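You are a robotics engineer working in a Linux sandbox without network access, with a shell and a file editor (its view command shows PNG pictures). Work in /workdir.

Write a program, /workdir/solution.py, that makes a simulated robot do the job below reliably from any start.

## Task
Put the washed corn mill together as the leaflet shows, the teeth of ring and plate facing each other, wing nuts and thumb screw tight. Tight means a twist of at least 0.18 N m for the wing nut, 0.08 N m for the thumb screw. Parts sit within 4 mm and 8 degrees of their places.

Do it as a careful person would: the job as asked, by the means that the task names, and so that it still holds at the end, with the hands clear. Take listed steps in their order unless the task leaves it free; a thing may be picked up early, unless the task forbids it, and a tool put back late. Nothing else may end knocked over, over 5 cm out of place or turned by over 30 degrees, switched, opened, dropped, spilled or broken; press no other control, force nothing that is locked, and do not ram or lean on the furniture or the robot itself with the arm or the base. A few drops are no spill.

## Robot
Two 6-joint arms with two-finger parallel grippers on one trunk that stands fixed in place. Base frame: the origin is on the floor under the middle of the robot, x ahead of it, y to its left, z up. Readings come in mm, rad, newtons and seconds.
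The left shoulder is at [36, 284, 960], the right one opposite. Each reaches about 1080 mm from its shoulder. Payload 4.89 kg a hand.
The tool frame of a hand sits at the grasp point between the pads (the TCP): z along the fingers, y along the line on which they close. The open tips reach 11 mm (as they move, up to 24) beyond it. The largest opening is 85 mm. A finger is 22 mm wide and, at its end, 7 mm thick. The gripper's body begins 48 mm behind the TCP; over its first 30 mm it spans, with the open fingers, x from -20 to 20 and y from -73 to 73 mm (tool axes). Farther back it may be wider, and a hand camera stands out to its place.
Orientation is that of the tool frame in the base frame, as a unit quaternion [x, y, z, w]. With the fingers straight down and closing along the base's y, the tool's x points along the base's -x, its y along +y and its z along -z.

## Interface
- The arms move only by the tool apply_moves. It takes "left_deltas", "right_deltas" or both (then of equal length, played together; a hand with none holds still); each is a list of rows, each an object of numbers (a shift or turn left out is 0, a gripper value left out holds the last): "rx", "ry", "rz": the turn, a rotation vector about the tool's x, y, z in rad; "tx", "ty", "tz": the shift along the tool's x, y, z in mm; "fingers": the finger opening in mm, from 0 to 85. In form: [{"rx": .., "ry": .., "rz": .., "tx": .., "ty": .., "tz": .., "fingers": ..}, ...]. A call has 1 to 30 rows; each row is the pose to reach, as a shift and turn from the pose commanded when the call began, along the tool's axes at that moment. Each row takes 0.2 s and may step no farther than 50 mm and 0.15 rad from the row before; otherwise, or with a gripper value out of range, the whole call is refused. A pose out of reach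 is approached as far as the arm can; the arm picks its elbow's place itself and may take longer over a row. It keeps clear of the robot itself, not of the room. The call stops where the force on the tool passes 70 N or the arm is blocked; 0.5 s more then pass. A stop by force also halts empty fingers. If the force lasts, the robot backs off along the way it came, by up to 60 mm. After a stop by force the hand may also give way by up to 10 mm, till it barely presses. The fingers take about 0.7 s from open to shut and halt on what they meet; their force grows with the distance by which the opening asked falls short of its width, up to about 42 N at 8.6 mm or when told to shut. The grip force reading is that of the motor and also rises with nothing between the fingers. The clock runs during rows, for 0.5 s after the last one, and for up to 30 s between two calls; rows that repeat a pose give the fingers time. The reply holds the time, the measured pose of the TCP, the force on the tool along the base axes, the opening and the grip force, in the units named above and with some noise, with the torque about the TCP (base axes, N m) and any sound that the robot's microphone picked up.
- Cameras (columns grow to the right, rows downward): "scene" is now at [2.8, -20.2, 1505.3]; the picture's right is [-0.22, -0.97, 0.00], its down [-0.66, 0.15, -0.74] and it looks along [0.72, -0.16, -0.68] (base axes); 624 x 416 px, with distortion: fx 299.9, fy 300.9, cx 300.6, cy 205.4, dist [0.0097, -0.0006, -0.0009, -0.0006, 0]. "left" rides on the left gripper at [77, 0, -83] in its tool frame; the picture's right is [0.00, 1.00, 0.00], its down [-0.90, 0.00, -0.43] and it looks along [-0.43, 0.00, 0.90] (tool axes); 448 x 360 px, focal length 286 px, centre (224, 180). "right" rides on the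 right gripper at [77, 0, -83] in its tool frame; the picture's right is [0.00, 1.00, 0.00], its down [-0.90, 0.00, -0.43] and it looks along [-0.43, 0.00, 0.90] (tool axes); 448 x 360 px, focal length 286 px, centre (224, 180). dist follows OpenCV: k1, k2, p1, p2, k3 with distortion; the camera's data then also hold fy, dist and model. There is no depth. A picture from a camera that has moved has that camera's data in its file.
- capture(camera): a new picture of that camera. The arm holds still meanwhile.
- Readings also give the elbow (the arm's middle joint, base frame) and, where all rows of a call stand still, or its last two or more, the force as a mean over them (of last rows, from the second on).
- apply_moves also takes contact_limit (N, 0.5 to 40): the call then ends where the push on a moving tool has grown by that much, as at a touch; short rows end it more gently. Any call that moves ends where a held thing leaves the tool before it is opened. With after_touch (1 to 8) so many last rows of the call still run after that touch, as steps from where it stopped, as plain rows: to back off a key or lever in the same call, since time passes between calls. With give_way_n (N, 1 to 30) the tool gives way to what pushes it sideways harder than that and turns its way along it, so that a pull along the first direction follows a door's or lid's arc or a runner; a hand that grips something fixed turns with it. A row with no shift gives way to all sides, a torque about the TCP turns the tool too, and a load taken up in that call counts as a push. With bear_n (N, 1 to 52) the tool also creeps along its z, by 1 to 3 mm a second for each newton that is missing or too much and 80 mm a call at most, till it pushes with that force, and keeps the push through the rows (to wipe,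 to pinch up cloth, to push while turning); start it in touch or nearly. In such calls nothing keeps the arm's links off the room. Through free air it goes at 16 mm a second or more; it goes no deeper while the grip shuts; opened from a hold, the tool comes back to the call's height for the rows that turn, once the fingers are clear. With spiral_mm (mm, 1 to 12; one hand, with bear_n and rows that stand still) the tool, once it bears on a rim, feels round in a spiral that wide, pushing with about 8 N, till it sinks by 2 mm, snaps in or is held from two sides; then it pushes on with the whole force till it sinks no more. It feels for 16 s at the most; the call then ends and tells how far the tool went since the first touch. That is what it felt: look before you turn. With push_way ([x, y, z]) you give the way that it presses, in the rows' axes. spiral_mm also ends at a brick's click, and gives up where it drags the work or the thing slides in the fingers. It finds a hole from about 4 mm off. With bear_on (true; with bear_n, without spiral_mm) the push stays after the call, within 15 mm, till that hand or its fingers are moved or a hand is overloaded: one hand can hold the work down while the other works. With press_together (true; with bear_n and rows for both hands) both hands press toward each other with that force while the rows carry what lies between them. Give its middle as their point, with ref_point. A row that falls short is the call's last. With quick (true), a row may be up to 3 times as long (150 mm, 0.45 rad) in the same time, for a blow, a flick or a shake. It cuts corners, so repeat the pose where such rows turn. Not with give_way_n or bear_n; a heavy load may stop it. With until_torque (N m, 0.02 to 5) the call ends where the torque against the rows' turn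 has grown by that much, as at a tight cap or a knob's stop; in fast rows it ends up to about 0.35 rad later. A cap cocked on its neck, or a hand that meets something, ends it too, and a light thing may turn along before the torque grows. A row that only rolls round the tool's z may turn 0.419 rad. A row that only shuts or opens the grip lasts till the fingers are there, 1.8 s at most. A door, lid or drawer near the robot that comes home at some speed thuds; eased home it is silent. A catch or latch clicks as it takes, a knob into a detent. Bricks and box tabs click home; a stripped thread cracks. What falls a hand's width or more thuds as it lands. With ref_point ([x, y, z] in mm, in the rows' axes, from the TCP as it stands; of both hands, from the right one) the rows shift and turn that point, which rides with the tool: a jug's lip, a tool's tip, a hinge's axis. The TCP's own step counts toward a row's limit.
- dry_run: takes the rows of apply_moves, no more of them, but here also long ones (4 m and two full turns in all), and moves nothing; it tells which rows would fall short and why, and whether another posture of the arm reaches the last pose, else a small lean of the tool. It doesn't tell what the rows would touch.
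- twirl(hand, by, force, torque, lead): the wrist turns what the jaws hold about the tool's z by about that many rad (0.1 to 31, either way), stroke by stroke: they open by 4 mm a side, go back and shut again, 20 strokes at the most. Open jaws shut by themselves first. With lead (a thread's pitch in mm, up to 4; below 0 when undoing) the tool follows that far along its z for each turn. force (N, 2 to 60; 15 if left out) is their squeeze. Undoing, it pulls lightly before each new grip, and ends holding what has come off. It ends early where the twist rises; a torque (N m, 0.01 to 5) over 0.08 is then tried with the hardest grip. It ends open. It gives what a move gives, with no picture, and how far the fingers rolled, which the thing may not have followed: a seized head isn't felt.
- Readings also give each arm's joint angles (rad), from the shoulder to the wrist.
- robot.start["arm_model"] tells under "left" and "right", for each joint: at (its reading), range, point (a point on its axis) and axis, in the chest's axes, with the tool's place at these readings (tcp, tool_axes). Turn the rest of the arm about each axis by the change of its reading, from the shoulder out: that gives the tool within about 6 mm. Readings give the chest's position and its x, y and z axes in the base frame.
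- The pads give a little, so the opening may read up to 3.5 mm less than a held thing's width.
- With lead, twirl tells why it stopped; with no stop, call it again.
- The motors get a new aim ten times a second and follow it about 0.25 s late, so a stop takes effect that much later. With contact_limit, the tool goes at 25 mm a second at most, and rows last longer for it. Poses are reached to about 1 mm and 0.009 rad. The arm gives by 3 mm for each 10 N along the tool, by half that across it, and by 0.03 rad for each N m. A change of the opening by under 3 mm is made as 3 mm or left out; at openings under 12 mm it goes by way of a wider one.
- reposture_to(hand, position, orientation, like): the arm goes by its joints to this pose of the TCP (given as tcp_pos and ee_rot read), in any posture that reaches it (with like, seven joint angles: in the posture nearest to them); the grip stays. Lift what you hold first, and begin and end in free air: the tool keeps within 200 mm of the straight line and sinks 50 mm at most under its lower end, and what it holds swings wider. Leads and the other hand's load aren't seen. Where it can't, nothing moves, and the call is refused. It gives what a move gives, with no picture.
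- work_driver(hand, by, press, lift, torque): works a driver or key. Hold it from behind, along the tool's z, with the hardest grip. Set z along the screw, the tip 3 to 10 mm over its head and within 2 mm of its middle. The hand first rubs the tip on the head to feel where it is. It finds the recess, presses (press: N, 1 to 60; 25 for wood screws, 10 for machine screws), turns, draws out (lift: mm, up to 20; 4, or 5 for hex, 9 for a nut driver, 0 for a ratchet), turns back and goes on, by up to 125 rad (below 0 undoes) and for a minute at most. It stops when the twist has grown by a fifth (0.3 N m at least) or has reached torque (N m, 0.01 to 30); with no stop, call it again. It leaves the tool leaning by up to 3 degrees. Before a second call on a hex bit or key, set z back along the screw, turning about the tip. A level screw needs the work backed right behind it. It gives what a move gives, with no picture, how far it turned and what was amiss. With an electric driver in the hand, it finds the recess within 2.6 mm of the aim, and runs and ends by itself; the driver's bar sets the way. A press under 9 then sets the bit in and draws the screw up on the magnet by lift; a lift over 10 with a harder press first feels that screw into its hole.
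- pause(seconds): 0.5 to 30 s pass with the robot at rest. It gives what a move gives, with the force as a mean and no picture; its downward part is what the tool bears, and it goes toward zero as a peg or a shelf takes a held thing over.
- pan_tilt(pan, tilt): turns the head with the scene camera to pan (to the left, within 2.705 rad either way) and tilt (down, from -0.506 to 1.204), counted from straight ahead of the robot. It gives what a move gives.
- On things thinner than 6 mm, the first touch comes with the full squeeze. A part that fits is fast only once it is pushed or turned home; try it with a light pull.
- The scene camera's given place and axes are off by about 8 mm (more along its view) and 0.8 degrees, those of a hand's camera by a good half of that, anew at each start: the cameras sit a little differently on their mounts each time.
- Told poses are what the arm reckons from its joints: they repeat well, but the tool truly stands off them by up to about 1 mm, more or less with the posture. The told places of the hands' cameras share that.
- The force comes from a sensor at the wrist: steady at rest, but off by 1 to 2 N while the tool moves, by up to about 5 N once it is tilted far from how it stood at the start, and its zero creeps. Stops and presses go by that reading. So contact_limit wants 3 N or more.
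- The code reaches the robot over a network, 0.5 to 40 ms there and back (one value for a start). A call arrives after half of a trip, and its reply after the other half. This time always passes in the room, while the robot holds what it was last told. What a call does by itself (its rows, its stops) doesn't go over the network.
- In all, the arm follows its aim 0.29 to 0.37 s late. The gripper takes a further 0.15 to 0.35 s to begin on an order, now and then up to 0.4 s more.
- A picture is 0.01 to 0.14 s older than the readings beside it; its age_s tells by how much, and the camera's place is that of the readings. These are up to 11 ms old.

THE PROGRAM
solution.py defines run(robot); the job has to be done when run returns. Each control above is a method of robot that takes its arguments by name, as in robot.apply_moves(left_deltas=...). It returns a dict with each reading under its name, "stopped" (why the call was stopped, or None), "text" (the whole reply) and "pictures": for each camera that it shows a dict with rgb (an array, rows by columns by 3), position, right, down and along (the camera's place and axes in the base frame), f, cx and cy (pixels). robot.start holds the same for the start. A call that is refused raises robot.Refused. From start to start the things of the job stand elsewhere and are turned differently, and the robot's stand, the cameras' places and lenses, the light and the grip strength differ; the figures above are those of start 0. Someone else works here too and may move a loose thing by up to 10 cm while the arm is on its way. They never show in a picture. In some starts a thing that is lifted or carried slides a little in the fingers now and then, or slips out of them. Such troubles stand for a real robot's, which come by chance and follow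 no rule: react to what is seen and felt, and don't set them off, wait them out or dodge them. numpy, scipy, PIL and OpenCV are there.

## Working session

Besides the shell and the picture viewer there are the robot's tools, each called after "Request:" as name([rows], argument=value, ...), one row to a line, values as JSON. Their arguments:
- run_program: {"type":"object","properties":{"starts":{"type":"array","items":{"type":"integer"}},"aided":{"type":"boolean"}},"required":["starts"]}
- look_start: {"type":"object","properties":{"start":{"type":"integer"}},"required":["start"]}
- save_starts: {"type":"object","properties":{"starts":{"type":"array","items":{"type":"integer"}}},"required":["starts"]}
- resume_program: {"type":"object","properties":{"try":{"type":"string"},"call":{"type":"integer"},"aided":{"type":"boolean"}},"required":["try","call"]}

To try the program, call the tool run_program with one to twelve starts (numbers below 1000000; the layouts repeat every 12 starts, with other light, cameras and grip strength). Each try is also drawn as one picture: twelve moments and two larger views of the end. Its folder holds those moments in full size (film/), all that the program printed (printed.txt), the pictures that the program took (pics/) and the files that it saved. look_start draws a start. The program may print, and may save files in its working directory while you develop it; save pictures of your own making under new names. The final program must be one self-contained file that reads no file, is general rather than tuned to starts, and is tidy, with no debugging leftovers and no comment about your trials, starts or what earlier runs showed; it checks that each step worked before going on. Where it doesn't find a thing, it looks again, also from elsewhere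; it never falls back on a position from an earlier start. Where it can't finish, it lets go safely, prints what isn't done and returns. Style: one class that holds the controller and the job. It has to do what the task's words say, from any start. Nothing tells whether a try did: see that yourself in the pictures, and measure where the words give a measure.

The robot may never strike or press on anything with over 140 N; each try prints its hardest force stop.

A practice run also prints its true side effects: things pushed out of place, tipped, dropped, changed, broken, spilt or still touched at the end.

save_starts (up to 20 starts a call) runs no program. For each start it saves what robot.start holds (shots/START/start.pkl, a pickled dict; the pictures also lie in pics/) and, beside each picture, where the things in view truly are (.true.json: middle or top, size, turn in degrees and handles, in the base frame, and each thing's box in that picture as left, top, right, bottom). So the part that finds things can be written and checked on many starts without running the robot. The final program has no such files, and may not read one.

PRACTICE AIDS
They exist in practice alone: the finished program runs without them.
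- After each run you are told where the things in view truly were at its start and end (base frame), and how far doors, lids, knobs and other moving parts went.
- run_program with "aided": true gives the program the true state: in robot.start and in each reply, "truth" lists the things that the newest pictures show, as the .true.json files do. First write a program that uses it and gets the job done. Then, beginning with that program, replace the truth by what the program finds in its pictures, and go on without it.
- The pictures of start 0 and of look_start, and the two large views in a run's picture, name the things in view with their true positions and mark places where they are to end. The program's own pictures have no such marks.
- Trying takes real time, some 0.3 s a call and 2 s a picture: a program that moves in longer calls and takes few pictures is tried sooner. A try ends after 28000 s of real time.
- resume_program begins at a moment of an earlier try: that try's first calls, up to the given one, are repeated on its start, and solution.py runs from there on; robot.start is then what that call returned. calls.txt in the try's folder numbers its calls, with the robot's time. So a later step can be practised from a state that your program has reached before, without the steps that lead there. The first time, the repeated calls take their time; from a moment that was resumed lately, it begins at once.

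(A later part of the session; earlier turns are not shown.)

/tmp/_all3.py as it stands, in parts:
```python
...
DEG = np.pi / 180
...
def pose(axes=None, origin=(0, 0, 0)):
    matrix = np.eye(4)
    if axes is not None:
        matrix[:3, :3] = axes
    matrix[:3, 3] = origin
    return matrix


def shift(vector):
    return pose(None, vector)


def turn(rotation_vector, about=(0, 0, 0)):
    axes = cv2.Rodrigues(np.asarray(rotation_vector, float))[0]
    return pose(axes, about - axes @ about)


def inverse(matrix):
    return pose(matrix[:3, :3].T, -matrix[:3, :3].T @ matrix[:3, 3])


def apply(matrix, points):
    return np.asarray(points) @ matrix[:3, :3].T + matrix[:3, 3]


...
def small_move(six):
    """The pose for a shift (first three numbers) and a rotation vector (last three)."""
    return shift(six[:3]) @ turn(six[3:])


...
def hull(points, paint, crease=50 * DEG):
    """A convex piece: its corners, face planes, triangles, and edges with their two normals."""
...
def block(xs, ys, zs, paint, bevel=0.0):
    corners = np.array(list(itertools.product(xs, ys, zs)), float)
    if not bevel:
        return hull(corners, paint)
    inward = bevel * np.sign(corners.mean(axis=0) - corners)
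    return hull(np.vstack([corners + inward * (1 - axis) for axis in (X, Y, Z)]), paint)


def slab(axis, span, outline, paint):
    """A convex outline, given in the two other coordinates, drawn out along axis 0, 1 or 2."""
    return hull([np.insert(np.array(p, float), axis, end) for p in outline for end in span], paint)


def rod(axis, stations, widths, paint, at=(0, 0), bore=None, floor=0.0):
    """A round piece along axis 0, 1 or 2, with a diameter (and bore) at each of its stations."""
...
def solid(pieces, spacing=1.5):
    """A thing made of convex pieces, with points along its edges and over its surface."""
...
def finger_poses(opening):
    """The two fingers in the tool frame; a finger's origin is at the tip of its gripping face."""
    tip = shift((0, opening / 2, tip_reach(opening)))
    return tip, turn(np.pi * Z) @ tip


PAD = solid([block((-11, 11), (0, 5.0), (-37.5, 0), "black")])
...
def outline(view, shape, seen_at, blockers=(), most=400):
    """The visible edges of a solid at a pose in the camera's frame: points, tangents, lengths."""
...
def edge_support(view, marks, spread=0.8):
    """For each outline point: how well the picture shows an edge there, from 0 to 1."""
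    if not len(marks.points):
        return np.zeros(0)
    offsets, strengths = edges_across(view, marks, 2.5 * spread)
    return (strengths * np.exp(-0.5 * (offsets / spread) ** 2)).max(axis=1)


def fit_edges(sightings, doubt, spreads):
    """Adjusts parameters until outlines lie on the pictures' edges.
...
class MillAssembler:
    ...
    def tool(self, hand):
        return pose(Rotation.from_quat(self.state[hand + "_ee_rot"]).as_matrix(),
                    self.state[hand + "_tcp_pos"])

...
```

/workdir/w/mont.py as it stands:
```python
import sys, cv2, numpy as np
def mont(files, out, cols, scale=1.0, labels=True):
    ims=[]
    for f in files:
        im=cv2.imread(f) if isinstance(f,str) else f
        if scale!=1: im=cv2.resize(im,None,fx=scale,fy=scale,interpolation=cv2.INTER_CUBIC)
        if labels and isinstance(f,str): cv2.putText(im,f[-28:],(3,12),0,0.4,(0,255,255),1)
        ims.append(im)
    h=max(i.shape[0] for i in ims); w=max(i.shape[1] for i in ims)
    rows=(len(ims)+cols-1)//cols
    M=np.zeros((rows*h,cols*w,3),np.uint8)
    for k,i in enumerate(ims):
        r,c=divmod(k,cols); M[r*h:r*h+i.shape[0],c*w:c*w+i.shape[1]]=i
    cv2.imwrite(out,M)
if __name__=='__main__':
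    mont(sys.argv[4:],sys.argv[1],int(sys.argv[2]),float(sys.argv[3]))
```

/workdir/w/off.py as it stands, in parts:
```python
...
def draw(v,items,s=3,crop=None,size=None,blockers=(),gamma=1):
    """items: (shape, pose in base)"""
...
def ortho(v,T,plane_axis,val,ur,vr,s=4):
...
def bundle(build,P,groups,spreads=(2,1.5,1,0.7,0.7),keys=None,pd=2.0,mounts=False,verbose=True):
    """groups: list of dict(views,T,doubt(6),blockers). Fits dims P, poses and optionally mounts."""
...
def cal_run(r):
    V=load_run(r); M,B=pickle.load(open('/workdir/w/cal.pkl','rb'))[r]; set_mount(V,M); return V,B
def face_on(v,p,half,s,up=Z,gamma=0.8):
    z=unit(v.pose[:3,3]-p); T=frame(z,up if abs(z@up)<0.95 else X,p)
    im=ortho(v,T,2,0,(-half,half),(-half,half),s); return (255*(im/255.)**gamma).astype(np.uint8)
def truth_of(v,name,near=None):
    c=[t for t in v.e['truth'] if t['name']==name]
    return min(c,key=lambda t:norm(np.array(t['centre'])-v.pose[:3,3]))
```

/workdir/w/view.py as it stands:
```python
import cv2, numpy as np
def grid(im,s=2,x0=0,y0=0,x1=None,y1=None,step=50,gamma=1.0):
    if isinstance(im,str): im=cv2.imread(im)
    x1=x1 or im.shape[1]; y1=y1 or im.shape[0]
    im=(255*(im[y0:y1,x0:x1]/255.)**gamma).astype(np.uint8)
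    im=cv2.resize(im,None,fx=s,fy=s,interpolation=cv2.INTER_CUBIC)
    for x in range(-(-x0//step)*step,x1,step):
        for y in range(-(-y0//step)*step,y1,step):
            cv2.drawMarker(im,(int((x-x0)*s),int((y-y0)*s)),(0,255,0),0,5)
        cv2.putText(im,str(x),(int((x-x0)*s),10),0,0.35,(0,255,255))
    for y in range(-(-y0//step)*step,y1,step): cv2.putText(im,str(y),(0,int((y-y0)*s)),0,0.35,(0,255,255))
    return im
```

View /workdir/w/a.png

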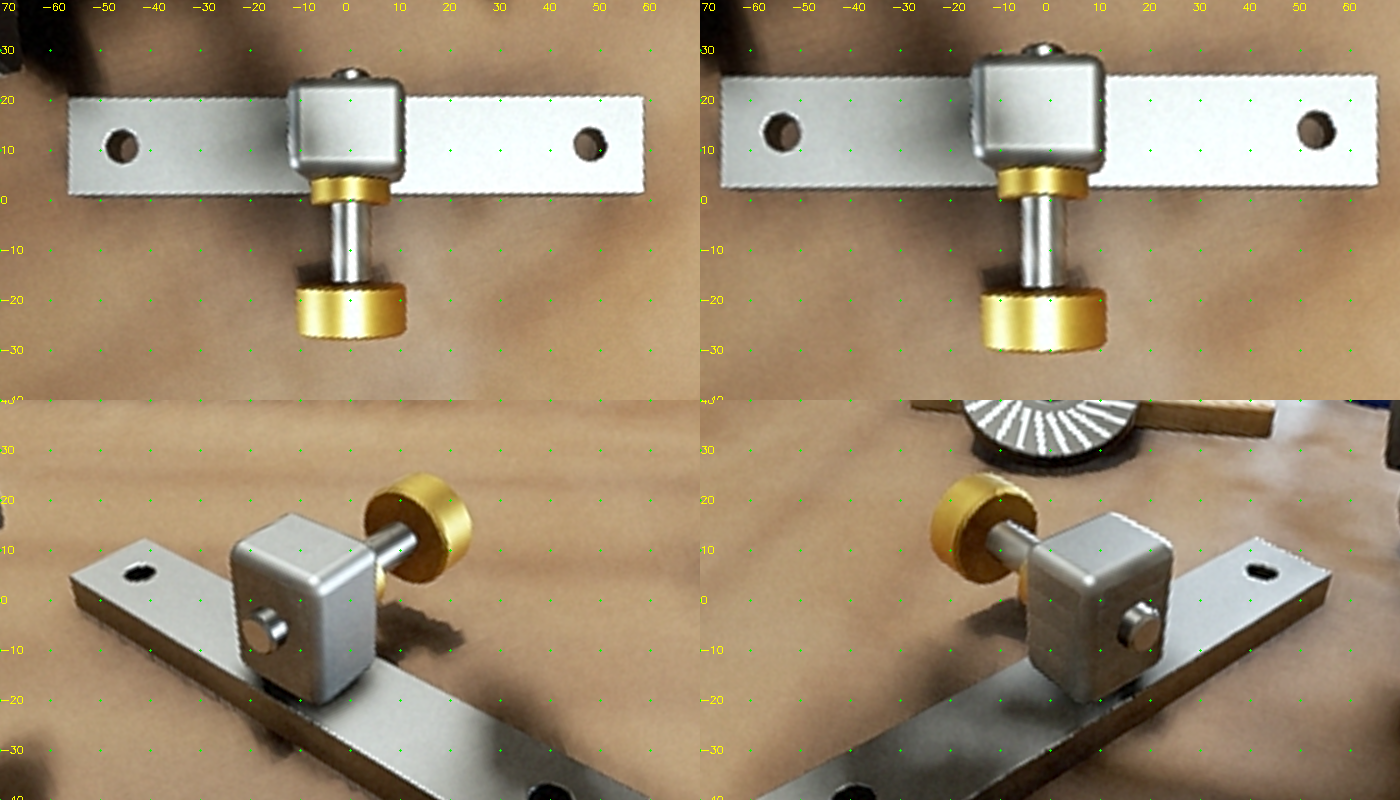

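View /workdir/w/b.png

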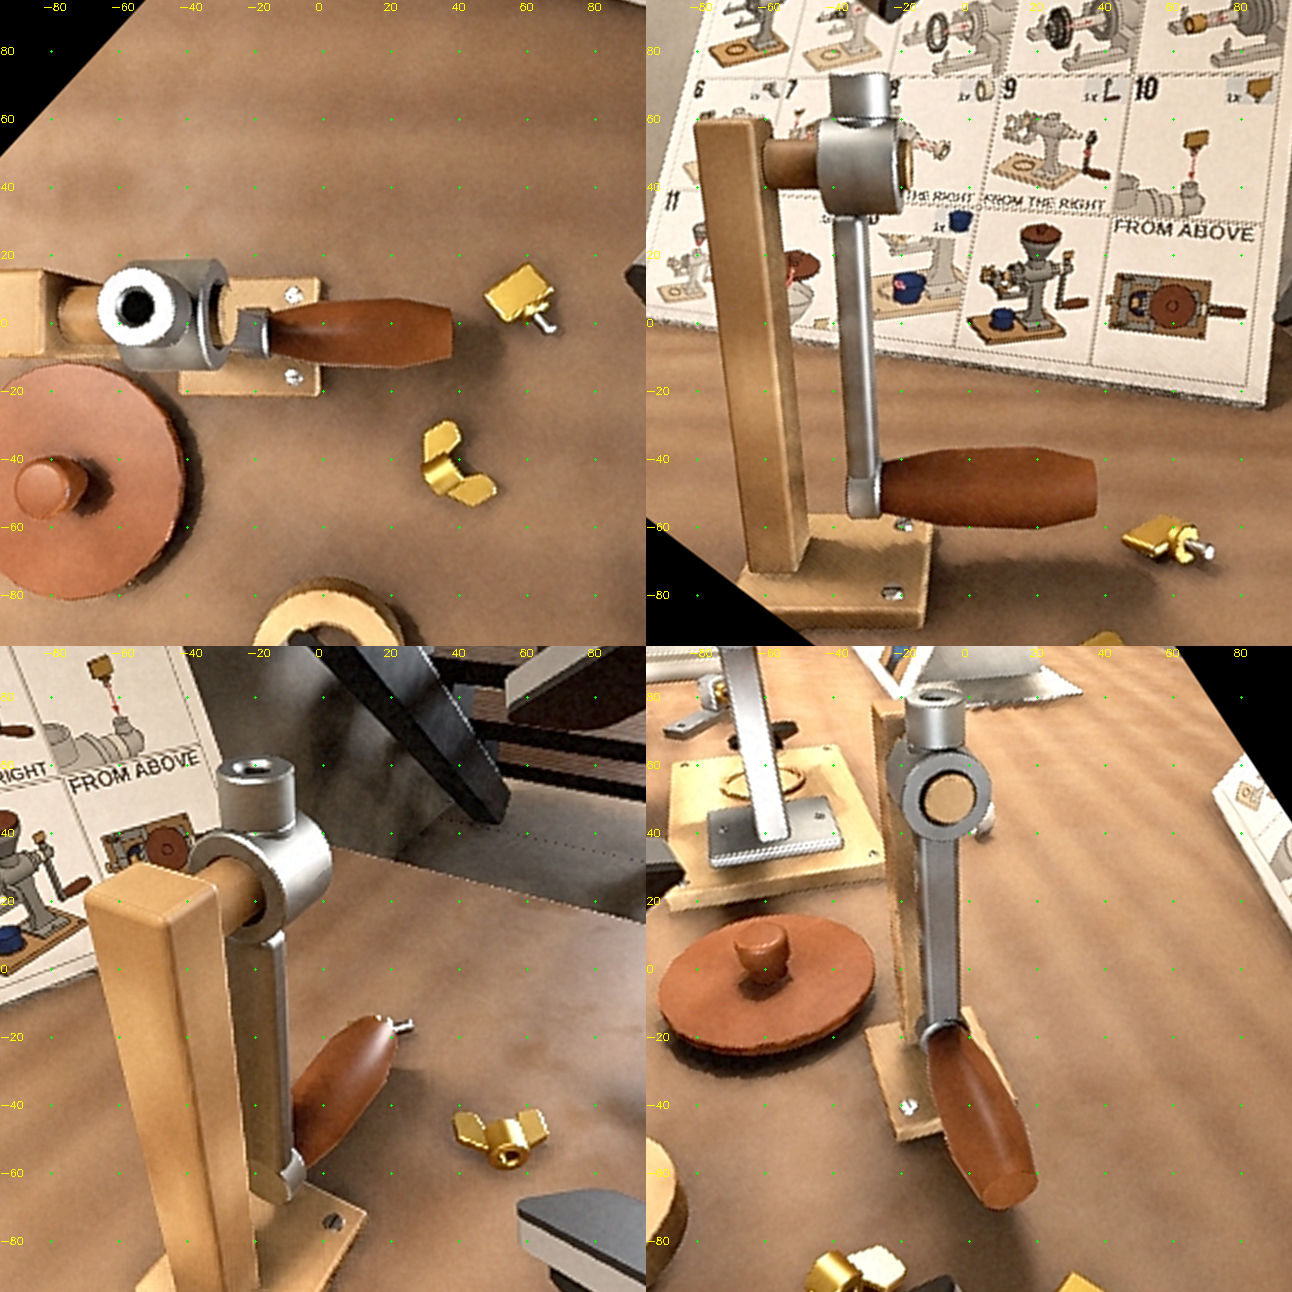

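```bash
cd /workdir && cat > w/m3.py <<'EOF'
exec(open('/workdir/w/off.py').read())
V,B=cal_run('008'); U,B9=cal_run('009')
def C(v): return np.array(truth_of(v,v.tag)['centre'])
ims=[face_on(v,C(v),24,7) for v in U[11:19]+U[19:21]+V[21:23]]
mont(ims,'w/a.png',4)
ims=[face_on(v,C(v),56,3) for v in [U[23],V[41],V[38],V[39]]]+[face_on(v,C(v),40,4.2) for v in [V[15],V[16],U[24],V[13],V[17],V[18],V[19],V[20]]]
mont(ims,'w/b.png',4)
EOF
python w/m3.py
```

```text
(no output)
```

View /workdir/w/a.png

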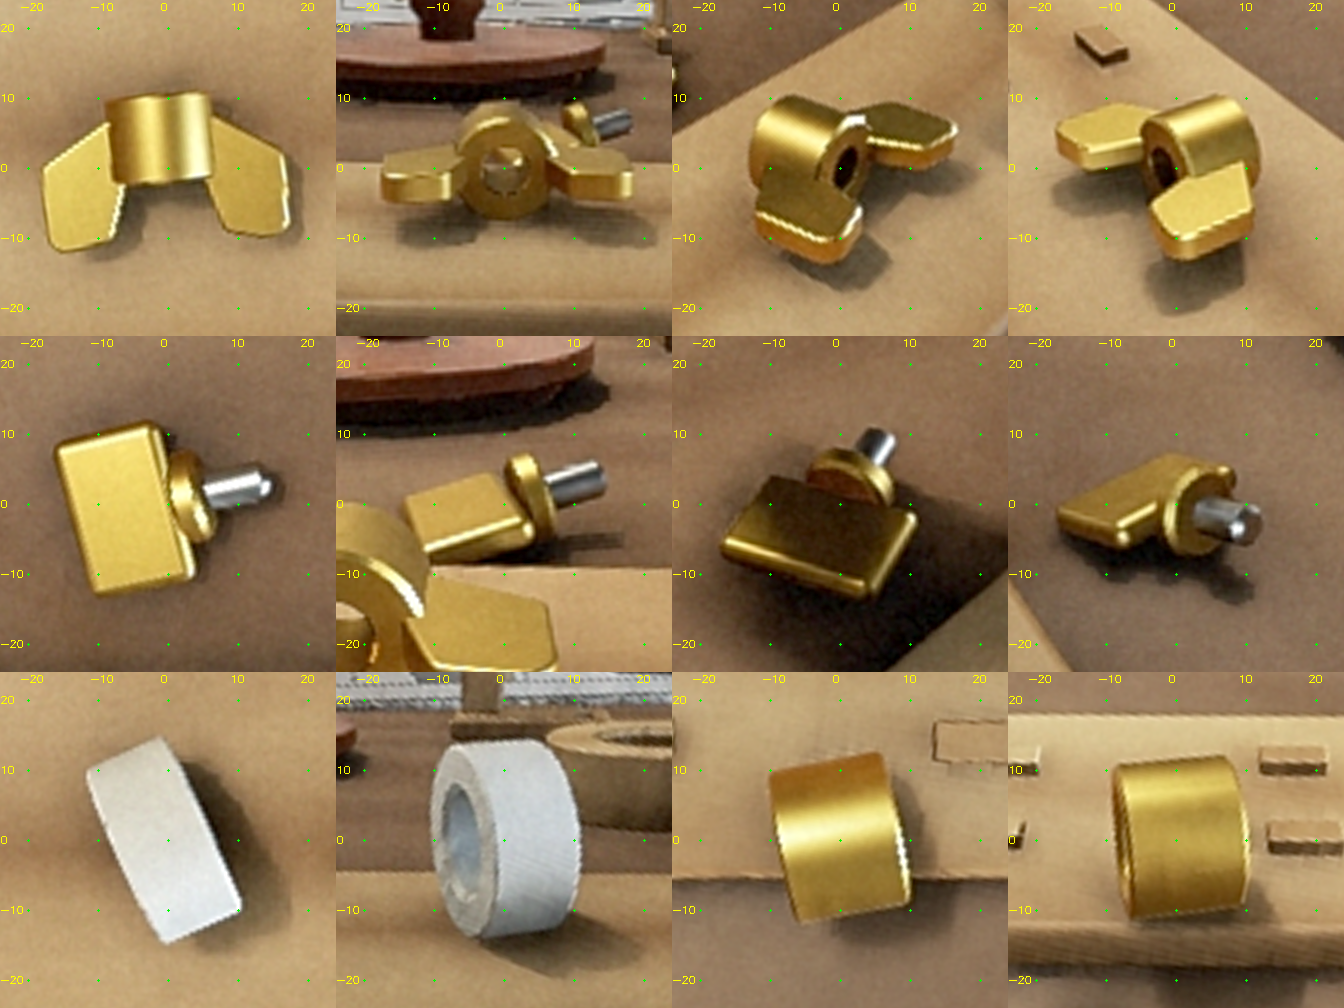

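View /workdir/w/b.png

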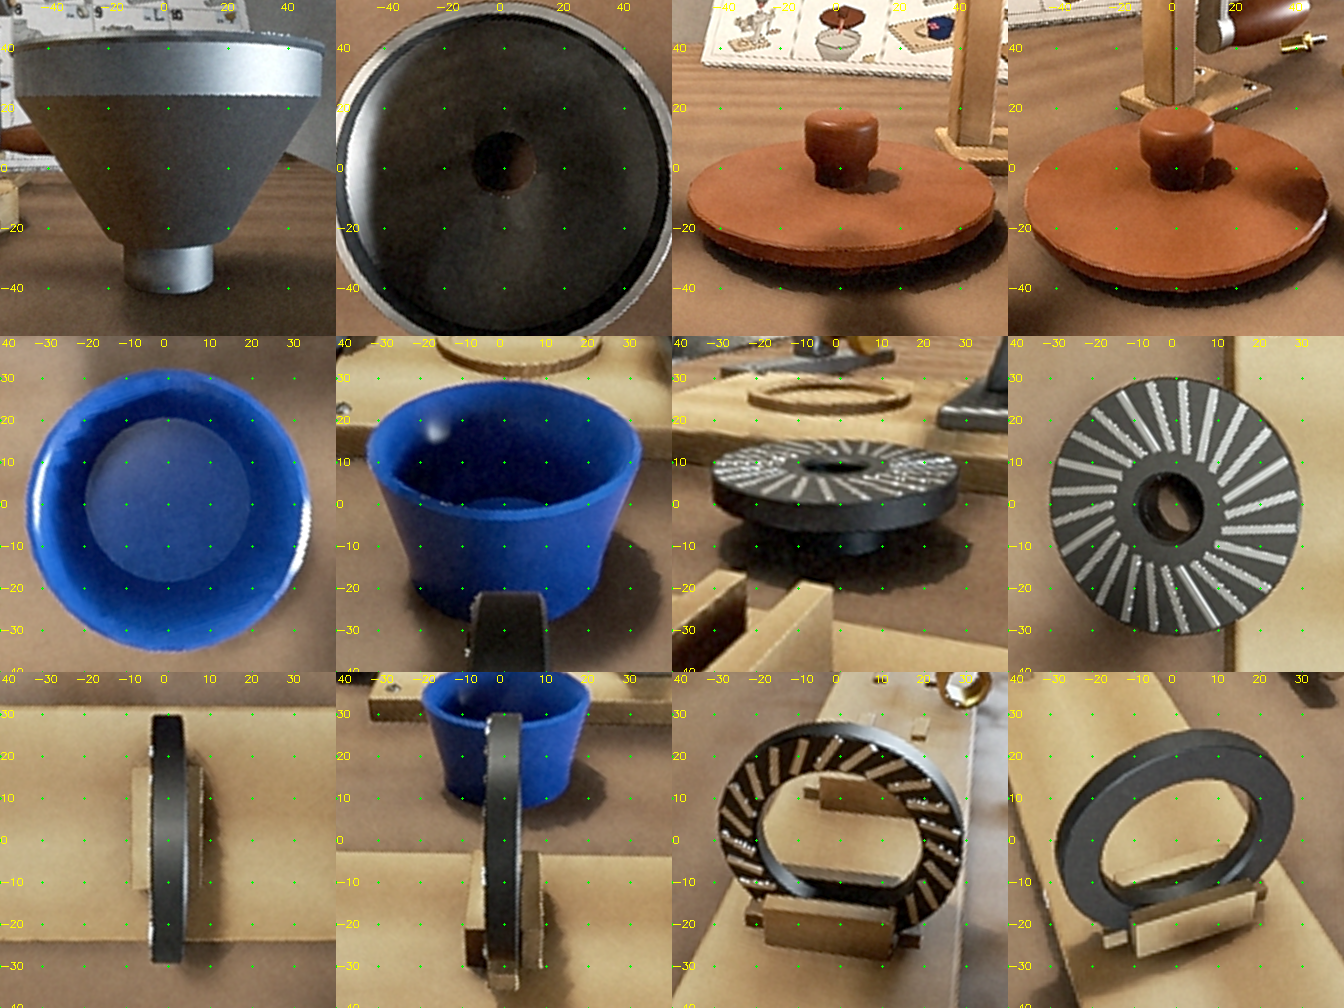

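```bash
cd /workdir && cat > w/m4.py <<'EOF'
exec(open('/workdir/w/off.py').read())
V,B=cal_run('008'); U,B9=cal_run('009')
N=lambda p:SimpleNamespace(**p)
def nut(p):
    p=N(p); w=[(6,p.w0),(p.x1,p.w1),(p.x1,p.w2),(p.x2,p.top),(p.x3,p.top),(6,p.w3)]
    return solid([rod(2,(0,p.h),p.d,'brass',bore=p.b)]+[slab(1,(-p.t/2,p.t/2),[(s*x,z) for x,z in w],'brass') for s in(1,-1)],1)
def screw(p):
    p=N(p); return solid([rod(2,(-p.l,0),p.d,'steel'),rod(2,(0,p.s),p.sd,'brass'),block((-p.w/2,p.w/2),(-p.t/2,p.t/2),(p.p0,p.top),'brass',1)],1)
def tube(p):
    p=N(p); return solid([rod(2,(-p.l/2,p.l/2),p.d,'x',bore=p.b)],1)
def plate(p):
    p=N(p); return solid([rod(2,(0,p.t),p.d,'x',bore=p.b),rod(2,(p.t,p.l),p.hd,'x',bore=p.b)])
def hopper(p):
    p=N(p); return solid([rod(2,(0,p.a),p.sd,'x',bore=p.sb),rod(2,(p.a,p.b),(p.cd,p.d),'x',bore=(p.sb,p.di)),rod(2,(p.b,p.h),p.d,'x',bore=p.di)],2)
def lid(p):
    p=N(p); return solid([rod(2,(0,p.a),88,'x'),rod(2,(p.a,p.b),p.d,'x'),rod(2,(p.b,p.n),p.nd,'x'),rod(2,(p.n,p.k,p.h-2,p.h),(p.nd,p.kd,p.kd,p.kd-5),'x')],2)
def cup(p):
    p=N(p); return solid([rod(2,(0,p.h),(p.d0,p.d1),'x',bore=(p.b0,p.b1),floor=3)])
def yoke(p):
    p=N(p); return solid([block((-p.l,p.l),(-p.w,p.w),(0,p.t),'x'),block((-p.bx,p.bx),(-p.by,p.by),(p.t-2,p.h),'x',1.3),rod(1,(p.s0,p.k0),p.sd,'x',(0,p.a)),rod(1,(p.by,p.n1),p.nd,'x',(0,p.a)),rod(1,(p.k0,p.k1),p.kd,'x',(0,p.a))]+[rod(2,(p.t-1,p.t+0.01),p.hd,'x',(s*p.hx,0)) for s in(1,-1)])
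def crank(p):
    p=N(p); return solid([rod(1,(-p.l/2,p.l/2),p.d,'x',bore=p.b),rod(2,(9,p.top),p.bd,'x',bore=p.bb),block((-p.aw,p.aw),(-p.at,p.at),(-p.r,-10),'x',1),rod(1,(-p.et,p.et),p.ed,'x',(0,-p.r)),rod(1,(p.h3,p.h2,p.h1,-p.et),(p.d3,p.d2,p.d1,p.d0),'x',(0,-p.r))])
def auger(p):
    p=N(p); ps=[rod(2,(-p.l/2,-p.l/2+1.5,p.l/2-1.5,p.l/2),(p.d-3,p.d,p.d,p.d-3),'x'),rod(2,(p.c0,p.c1),p.cd,'x')]
    n=36; rings=[]
    for z in np.linspace(p.f0,p.f1,n+1):
        a=np.arange(10)*np.pi/5
        rings.append(apply(turn(Z*2*np.pi*z/p.pitch),np.c_[p.R+p.r*np.cos(a),-0.29*p.r*np.sin(a),z+0.96*p.r*np.sin(a)]))
    fl=[hull(np.vstack(pair),'x',crease=179*DEG) for pair in zip(rings,rings[1:])]
    return solid(ps+fl,2)
def score(sh,T,views):
    a=b=0
    for v in views:
        m=outline(v,sh,inverse(v.pose)@T); a+=edge_support(v,m)@m.lengths; b+=m.lengths.sum()
    return a/max(b,1)
def fit(sh,T,views,spreads=(6,3,1.5,.8),doubt=[3,3,3,.15,.15,.15]):
    c=shift(sh.middle); x=fit_edges([(v,sh,lambda x,v=v:inverse(v.pose)@T@c@small_move(x)@inverse(c),()) for v in views],doubt,spreads)
    return T@c@small_move(x)@inverse(c)
def init(sh,views,Rs):
    c=truth_of(views[0],views[0].tag)['centre']
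    Ts=[fit(sh,shift(c)@R@shift(-sh.middle),views) for R in Rs]
    return max(Ts,key=lambda T:score(sh,T,views))
yaws=lambda R,n=16:[turn(Z*a)@R for a in np.arange(n)*2*np.pi/n]
RX=turn(X*np.pi/2)
J=dict(nut=(nut,dict(h=12,d=14.5,b=7,t=4,w0=3,w1=10.5,w2=18.5,top=21,x1=17.3,x2=15,x3=8.5,w3=12),U[11:15],yaws(RX)),
screw=(screw,dict(l=9,d=5,s=3,sd=13,w=24,t=5,p0=3,top=19.5),U[15:19],yaws(turn(X*1.8))),
spacer=(tube,dict(l=12,d=27,b=15),U[19:23],yaws(RX)),collar=(tube,dict(l=16,d=22,b=15),V[21:25],yaws(RX)),ring=(tube,dict(l=7,d=59,b=38),V[17:21],[RX]),
plate=(plate,dict(t=7,d=59,b=15,l=18,hd=24),V[13:15],[turn(X*np.pi)]),hopper=(hopper,dict(a=14,b=62,h=76,sd=29,sb=24,cd=40,d=97,di=92),V[41:45],[pose()]),
lid=(lid,dict(a=5,b=11,d=101,n=19,nd=18,k=23,kd=24,h=35),V[37:41],[pose()]),cup=(cup,dict(h=35,d0=47,d1=60,b0=42,b1=56),V[15:17],[pose()]),
yoke=(yoke,dict(l=65,w=11,t=6,bx=11,by=10,h=37,s0=-13,k0=29,k1=39,sd=8,a=25,n1=14,nd=16,kd=22,hd=7,hx=52.5),V[10:13],[turn(Z*232*DEG)]),
crank=(crank,dict(l=20,d=27,b=15.5,top=26,bd=16,bb=6,aw=7,at=4,r=100,et=5,ed=18,h3=-70,h2=-52,h1=-25,d3=16,d2=24,d1=22,d0=14),V[45:49],[pose()]),
auger=(auger,dict(l=194,d=14,c0=-31,c1=57,cd=19,f0=-27,f1=53,pitch=22,R=11.5,r=4),V[6:10],[turn(Z*-2*DEG)@RX@turn(Z*a) for a in np.arange(8)*np.pi/4]))
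ims=[]
for k,(b,P,views,Rs) in J.items():
    g=dict(views=views,T=init(b(P),views,Rs)); print(k,end=': '); P=bundle(b,P,[g],spreads=(1.2,1,.7,.7),pd=0.6); sh=b(P)
    print('    origin',g['T'][:3,3],'mid-truth',apply(g['T'],sh.middle)-truth_of(views[0],views[0].tag)['centre'],'low %.1f'%apply(g['T'],sh.corners)[:,2].min(),'z',g['T'][:3,2])
    ims+=[draw(v,[(sh,g['T'])],size=(230,230)) for v in (views[0],views[-1])]
mont(ims,'w/a.png',6)
EOF
time python w/m4.py
```

```text
nut: score 0.629 h=11.6, d=15.1(±0.2), b=6.4(±0.2), t=3.4, w0=2.3(±0.3), w1=9.0(±0.2), w2=18.9(±0.5), top=20.5, x1=17.0, x2=16.1(±0.2), x3=8.4, w3=13.4(±0.4)
    origin [ 684.25 -229.86  755.43] mid-truth [0.02 0.48 0.31] low 747.7 z [-1.   -0.06 -0.01]
screw: score 0.602 l=9.1(±0.2), d=5.4(±0.2), s=3.3(±0.2), sd=12.2(±0.2), w=22.0(±0.2), t=5.0(±0.3), p0=4.4(±0.2), top=18.7(±0.2)
    origin [ 736.94 -247.09  746.72] mid-truth [ 0.74 -0.59 -0.34] low 740.0 z [-0.25  0.94 -0.22]
spacer: score 0.689 l=12.2, d=27.2, b=16.7(±0.2)
    origin [ 680.99 -312.45  761.01] mid-truth [-0.01  0.55  0.01] low 747.4 z [ 0.41 -0.91  0.  ]
collar: score 0.701 l=15.4, d=21.8, b=14.9(±0.2)
    origin [ 649.35 -160.81  759.69] mid-truth [0.35 0.19 0.69] low 748.6 z [-0.18  0.98  0.02]
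ring: score 0.633 l=6.5, d=57.9, b=39.7
    origin [673.24  -8.73 777.46] mid-truth [0.24 0.27 0.46] low 748.6 z [-0.   -1.   -0.01]
plate: score 0.468 t=7.4(±0.2), d=57.8, b=15.7(±0.2), l=18.2(±0.6), hd=24.0(±0.6)
    origin [888.95  71.06 764.04] mid-truth [-0.76  1.34  0.97] low 744.9 z [-0.08  0.03 -1.  ]
hopper: score 0.701 a=15.2(±0.3), b=61.4(±0.2), h=76.0(±0.2), sd=30.2(±0.3), sb=23.8(±0.2), cd=40.1(±0.4), d=97.8, di=92.1
    origin [ 776.44 -513.57  740.59] mid-truth [-0.55  0.41  0.6 ] low 740.6 z [ 0. -0.  1.]
lid: score 0.639 a=5.4, b=10.2, d=99.8, n=17.8(±0.2), nd=17.8(±0.3), k=20.6(±0.3), kd=23.6, h=33.3(±0.2)
    origin [ 863.7  -239.37  742.71] mid-truth [-0.31 -0.29  2.34] low 742.5 z [-0.  0.  1.]
cup: score 0.836 h=35.3(±0.3), d0=46.7(±0.3), d1=60.4, b0=42.8(±0.2), b1=60.4
    origin [768.66  -6.93 739.32] mid-truth [-0.27  0.05 -0.01] low 739.2 z [ 0. -0.  1.]
yoke: score 0.718 l=64.2, w=10.8, t=8.8, bx=10.7, by=8.7, h=36.5(±0.2), s0=-12.3(±0.2), k0=30.8, k1=40.0, sd=6.9(±0.2), a=23.8, n1=14.1, nd=15.7(±0.3), kd=21.3, hd=7.3, hx=52.3
    origin [852.23 194.23 740.7 ] mid-truth [ 0.28 -0.28  0.87] low 740.5 z [ 0. -0.  1.]
crank: score 0.589 l=19.0, d=26.1, b=16.0(±0.2), top=24.0, bd=15.8, bb=8.3(±0.2), aw=4.4, at=7.5, r=99.8(±0.2), et=4.7(±0.2), ed=20.0(±0.3), h3=-71.1(±0.2), h2=-52.6(±0.5), h1=-24.3(±0.6), d3=18.4(±0.3), d2=25.4(±0.3), d1=23.5(±0.3), d0=15.8(±0.4)
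    origin [ 924.73 -329.83  875.16] mid-truth [-0.18 -0.37  0.01] low 761.1 z [-0.01 -0.03  1.  ]
auger: score 0.502 l=194.8(±0.4), d=13.9, c0=-27.3(±0.2), c1=57.1(±0.2), cd=18.8, f0=-26.5, f1=53.5, pitch=22.2, R=11.7, r=4.3
    origin [774.17 171.74 755.85] mid-truth [ 0.18  2.74 -0.15] low 740.1 z [-0.04 -1.    0.  ]
real	0m8.585s
user	0m12.314s
sys	0m0.296s
```

View /workdir/w/a.png

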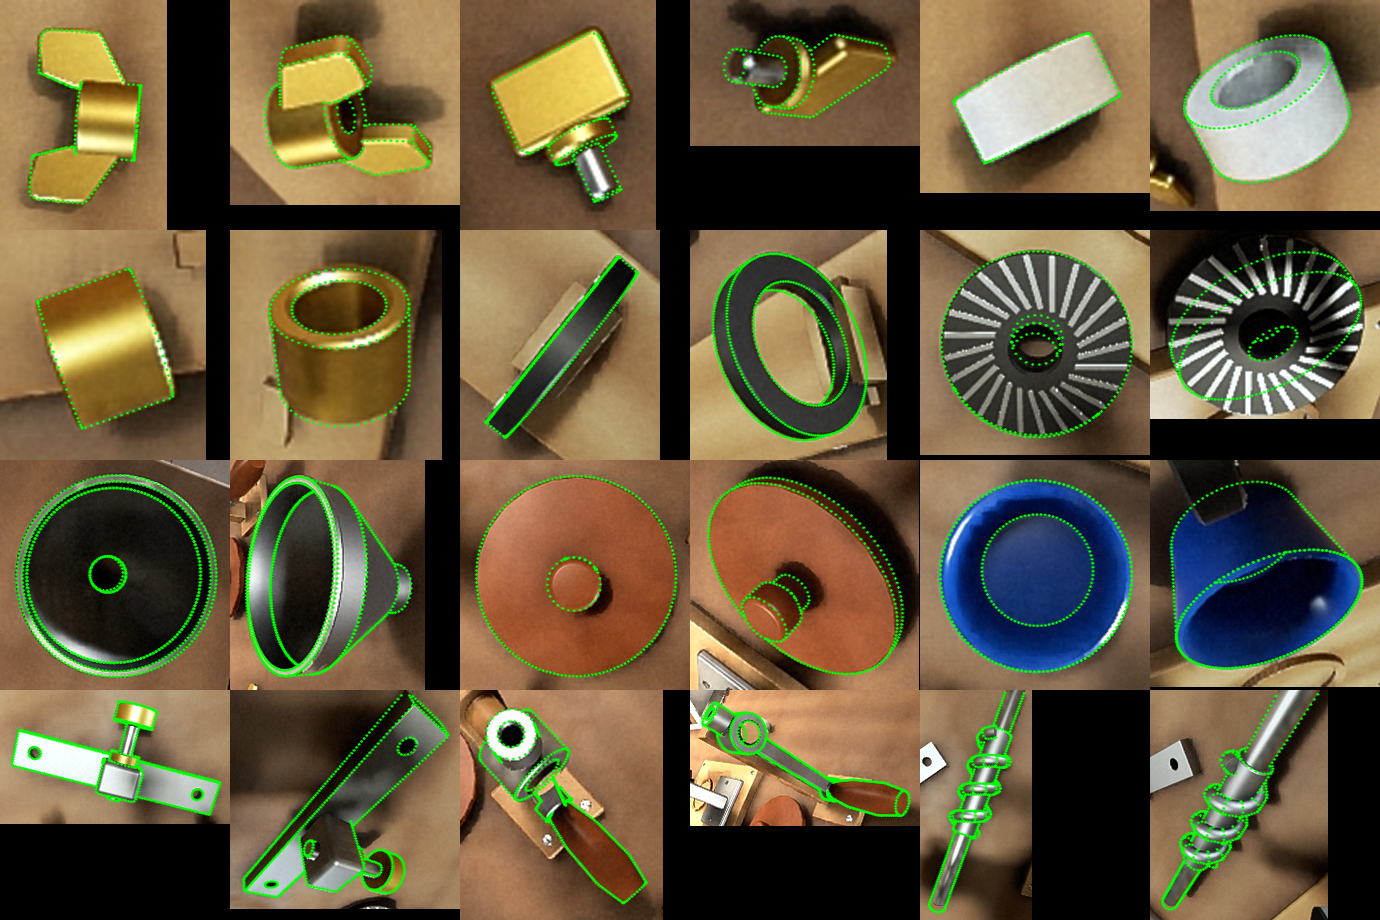

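```bash
cd /workdir && python - <<'EOF'
s=open('w/m4.py').read()
open('w/m4lib.py','w').write(s[:s.index('ims=[]')])
EOF
cat > w/m5.py <<'EOF'
exec(open('/workdir/w/m4lib.py').read())
ims=[]
def go(k,groups,**kw):
    b,P,_,_=J[k]; P=dict(P,**kw); G=[dict(views=v,T=init(b(P),v,R)) for v,R in groups]
    print(k,end=': '); P=bundle(b,P,G,spreads=(1,.7,.7),pd=0.4); sh=b(P)
    for g in G:
        print('    origin',g['T'][:3,3],'low %.1f'%apply(g['T'],sh.corners)[:,2].min(),'z',g['T'][:3,2])
        ims.extend([draw(v,[(sh,g['T'])],size=(340,340)) for v in g['views'][:2]])
go('plate',[(V[13:15],yaws(turn(X*2.7),8)),(U[24:25],[turn(X*np.pi)])])
go('auger',[(V[6:10],J['auger'][3]),(U[4:7],[turn(Z*np.pi)@R for R in J['auger'][3]])])
go('crank',[(V[46:49]+V[45:46],[turn(X*.03)])],aw=6,at=4,top=24,bb=8,d3=18,d2=25,d1=23,d0=15,ed=20,l=20)
go('screw',[(U[15:19],J['screw'][3])])
mont(ims,'w/a.png',4)
T=B
ims=[ortho(v,pose(),2,748,(620,740),yr,3) for v,yr in ((V[17],(-130,100)),(V[21],(-280,-50)),(V[49],(-420,-190)),(U[4],(30,260)))]
mont(ims,'w/b.png',4)
EOF
time python w/m5.py
```

```text
plate: score 0.617 t=6.6(±0.2), d=58.1, b=16.8, l=18.7(±0.3), hd=23.8(±0.4)
    origin [887.75  73.66 762.17] low 740.1 z [ 0.14 -0.45 -0.88]
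    origin [769.55 -52.31 757.28] low 738.4 z [ 0.01  0.01 -1.  ]
auger: score 0.507 l=194.2(±0.3), d=13.8, c0=-30.2(±0.2), c1=56.2, cd=19.1, f0=-26.7, f1=53.5, pitch=22.2, R=11.7, r=4.3
    origin [774.15 171.58 755.93] low 740.2 z [-0.04 -1.    0.  ]
    origin [676.01 135.58 763.88] low 747.9 z [-0.  1.  0.]
crank: score 0.584 l=19.0, d=26.0, b=16.0(±0.2), top=23.9, bd=15.8, bb=8.3(±0.2), aw=5.7, at=6.4, r=99.6(±0.2), et=4.8, ed=20.0(±0.3), h3=-71.5(±0.2), h2=-52.2(±0.4), h1=-24.8(±0.4), d3=18.5(±0.3), d2=25.5(±0.2), d1=23.5(±0.3), d0=15.3(±0.3)
    origin [ 924.62 -329.7   875.18] low 761.2 z [-0.   -0.03  1.  ]
screw: score 0.599 l=9.3(±0.2), d=5.4(±0.2), s=3.2, sd=12.3(±0.2), w=22.5(±0.2), t=4.7(±0.2), p0=4.3(±0.2), top=18.7
    origin [ 736.93 -247.05  746.73] low 740.0 z [-0.26  0.94 -0.22]
real	0m5.145s
user	0m7.608s
sys	0m0.209s
```

View /workdir/w/a.png

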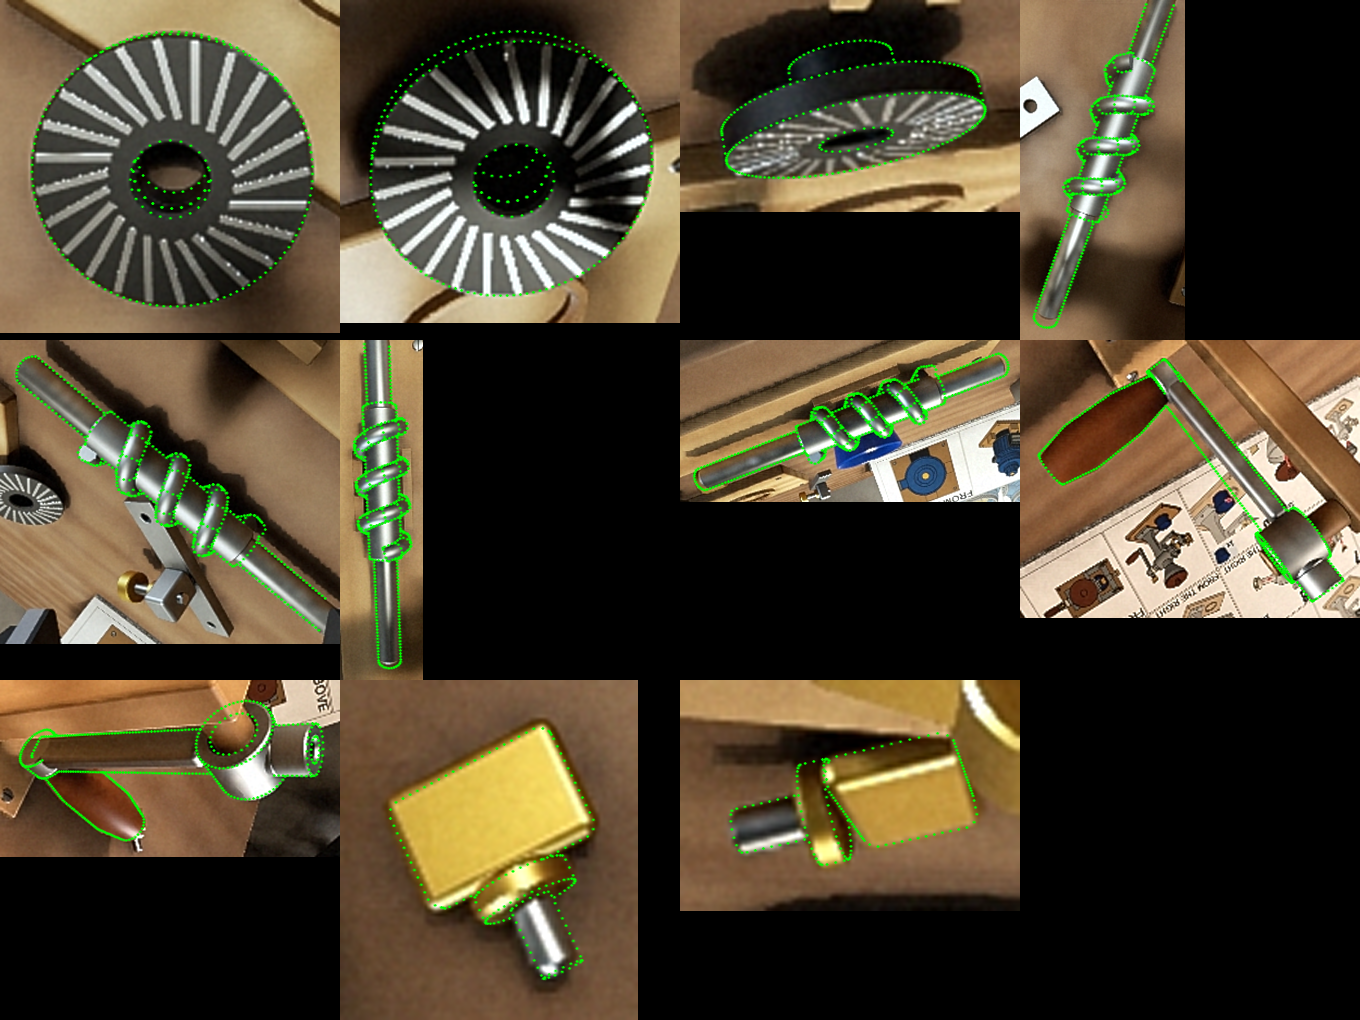

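View /workdir/w/b.png

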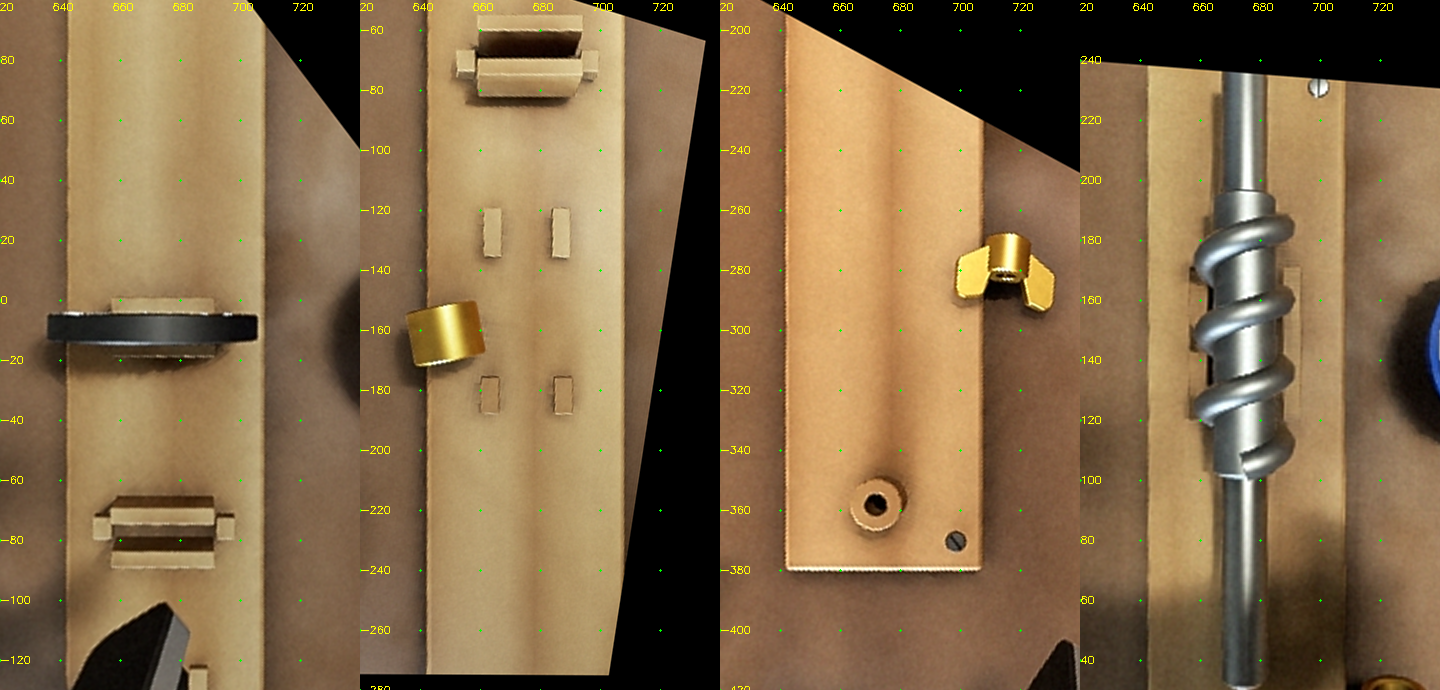

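```bash
cd /workdir && cat > w/m5.py <<'EOF'
exec(open('/workdir/w/m4lib.py').read())
ims=[]
BW=shift((880,-30.5,740.3))
def rack(p):
    p=N(p); ps=[block((p.x-p.w,p.x+p.w),(p.y0,p.y1),(0,p.t),'pine'),rod(2,(p.t,p.sh),p.sd,'pine',(p.x,p.sy),bore=p.sb)]
    for y in (p.ra,p.rb,p.pa,p.pb): ps.append(block((p.x-p.ww,p.x+p.ww),(y-p.wt,y+p.wt),(p.t,p.wh),'pine'))
    for y in ((p.ra+p.rb)/2,(p.pa+p.pb)/2):
        for s in(1,-1): ps.append(block(sorted((p.x+s*15,p.x+s*p.co)),(y-3.5,y+3.5),(p.t,p.chh),'pine'))
    return solid(ps,2)
P=dict(x=-205.5,w=33,y0=-349.5,y1=270,t=8,sh=20,sd=16,sy=-327.5,sb=7,ra=28,rb=15.5,pa=-38.5,pb=-50.5,ww=15.5,wt=2.2,wh=22,co=22,chh=13)
g=dict(views=V[17:25]+V[49:52]+U[4:7],T=BW,doubt=[1e-3]*3+[1e-6]*3); P=bundle(rack,P,[g],spreads=(2,1.5,1,.7),pd=1)
ims+=[draw(v,[(rack(P),BW)],size=(340,340)) for v in (V[18],V[20],V[50],U[6])]
def stand(p):
    p=N(p); return solid([block((p.x-p.fw,p.x+p.fw),(p.f0,p.f1),(0,p.ft),'pine'),block((p.x-p.pw,p.x+p.pw),(p.p0,p.p1),(p.ft,p.ph),'pine'),rod(1,(p.g0,p.p0),p.gd,'pine',(p.x,p.gz)),rod(2,(0,p.rh),p.rd,'pine',(p.rx,p.ry),bore=p.rb)],2)
P=dict(x=45,fw=25,f0=-312,f1=-250,ft=6,pw=10,p0=-274,p1=-258,ph=146,g0=-311,gd=14,gz=136,rh=18,rd=62,rb=34,rx=-101,ry=-307.5)
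g=dict(views=V[37:49]+U[15:23],T=BW,doubt=[1e-3]*3+[1e-6]*3); P=bundle(stand,P,[g],spreads=(4,3,2,1.5,1,.7),pd=2)
ims+=[draw(v,[(stand(P),BW)],size=(340,340)) for v in (V[45],V[46],V[47],V[39])]
def crank(p):
    p=N(p); return solid([rod(1,(-p.l/2,p.l/2),p.d,'x',bore=p.b),rod(2,(9,p.top),p.bd,'x',bore=p.bb),block((-p.aw,p.aw),(p.a0,p.a1),(-p.r,-10),'x',1),rod(1,(p.e0,p.e1),p.ed,'x',(0,-p.r)),rod(1,(p.h3,p.h2,p.h1,p.e0),(p.d3,p.d2,p.d1,p.d0),'x',(0,-p.r))])
P=dict(l=20.0, d=26.0, b=16.0, top=23.9, bd=15.8, bb=8.3, aw=6, a0=-4,a1=5, r=99.6, e0=-4.8,e1=4.8, ed=20.0, h3=-71.5, h2=-52.2, h1=-24.8, d3=18.5, d2=25.5, d1=23.5, d0=15.3)
g=dict(views=V[45:49],T=shift((924.6,-328.7,875.2))@turn(X*.02)); P=bundle(crank,P,[g],spreads=(.8,.7,.7),pd=.4); print(g['T'])
ims+=[draw(v,[(crank(P),g['T'])],size=(340,340)) for v in (V[46],V[48])]
v=V[41]
ims+=[draw(v,[(PAD,v.tool@f) for f in finger_poses(v.opening)],crop=c,size=(340,340)) for c in ((40,220,180,360),(280,220,420,360))]
mont(ims,'w/a.png',4)
EOF
time python w/m5.py
```

```text
score 0.543 x=-205.1, w=32.7, y0=-348.3, y1=270.9(±0.2), t=7.5, sh=18.9, sd=15.4, sy=-325.6, sb=7.0(±0.3), ra=28.3, rb=14.9, pa=-37.2, pb=-49.5, ww=15.9, wt=2.4, wh=21.0, co=22.7, chh=13.1
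score 0.406 x=44.6, fw=24.4, f0=-314.6, f1=-255.2, ft=7.4, pw=10.1, p0=-272.9, p1=-259.1, ph=146.8, g0=-312.3, gd=13.7, gz=135.4, rh=20.4, rd=57.7, rb=31.8(±0.2), rx=-99.1, ry=-313.6
score 0.635 l=19.2, d=26.0, b=16.1(±0.2), top=23.9, bd=15.8, bb=8.4(±0.2), aw=6.4, a0=-0.7(±0.2), a1=7.2(±0.2), r=100.0, e0=-3.7(±0.2), e1=5.9(±0.2), ed=19.9(±0.3), h3=-70.5(±0.2), h2=-52.3(±0.4), h1=-24.6(±0.4), d3=18.2(±0.3), d2=25.4(±0.2), d1=23.8(±0.2), d0=15.8(±0.3)
[[   1.     -0.01    0.    924.64]
 [   0.01    1.     -0.02 -329.91]
 [  -0.      0.02    1.    875.2 ]
 [   0.      0.      0.      1.  ]]
real	0m4.311s
user	0m5.606s
sys	0m0.301s
```

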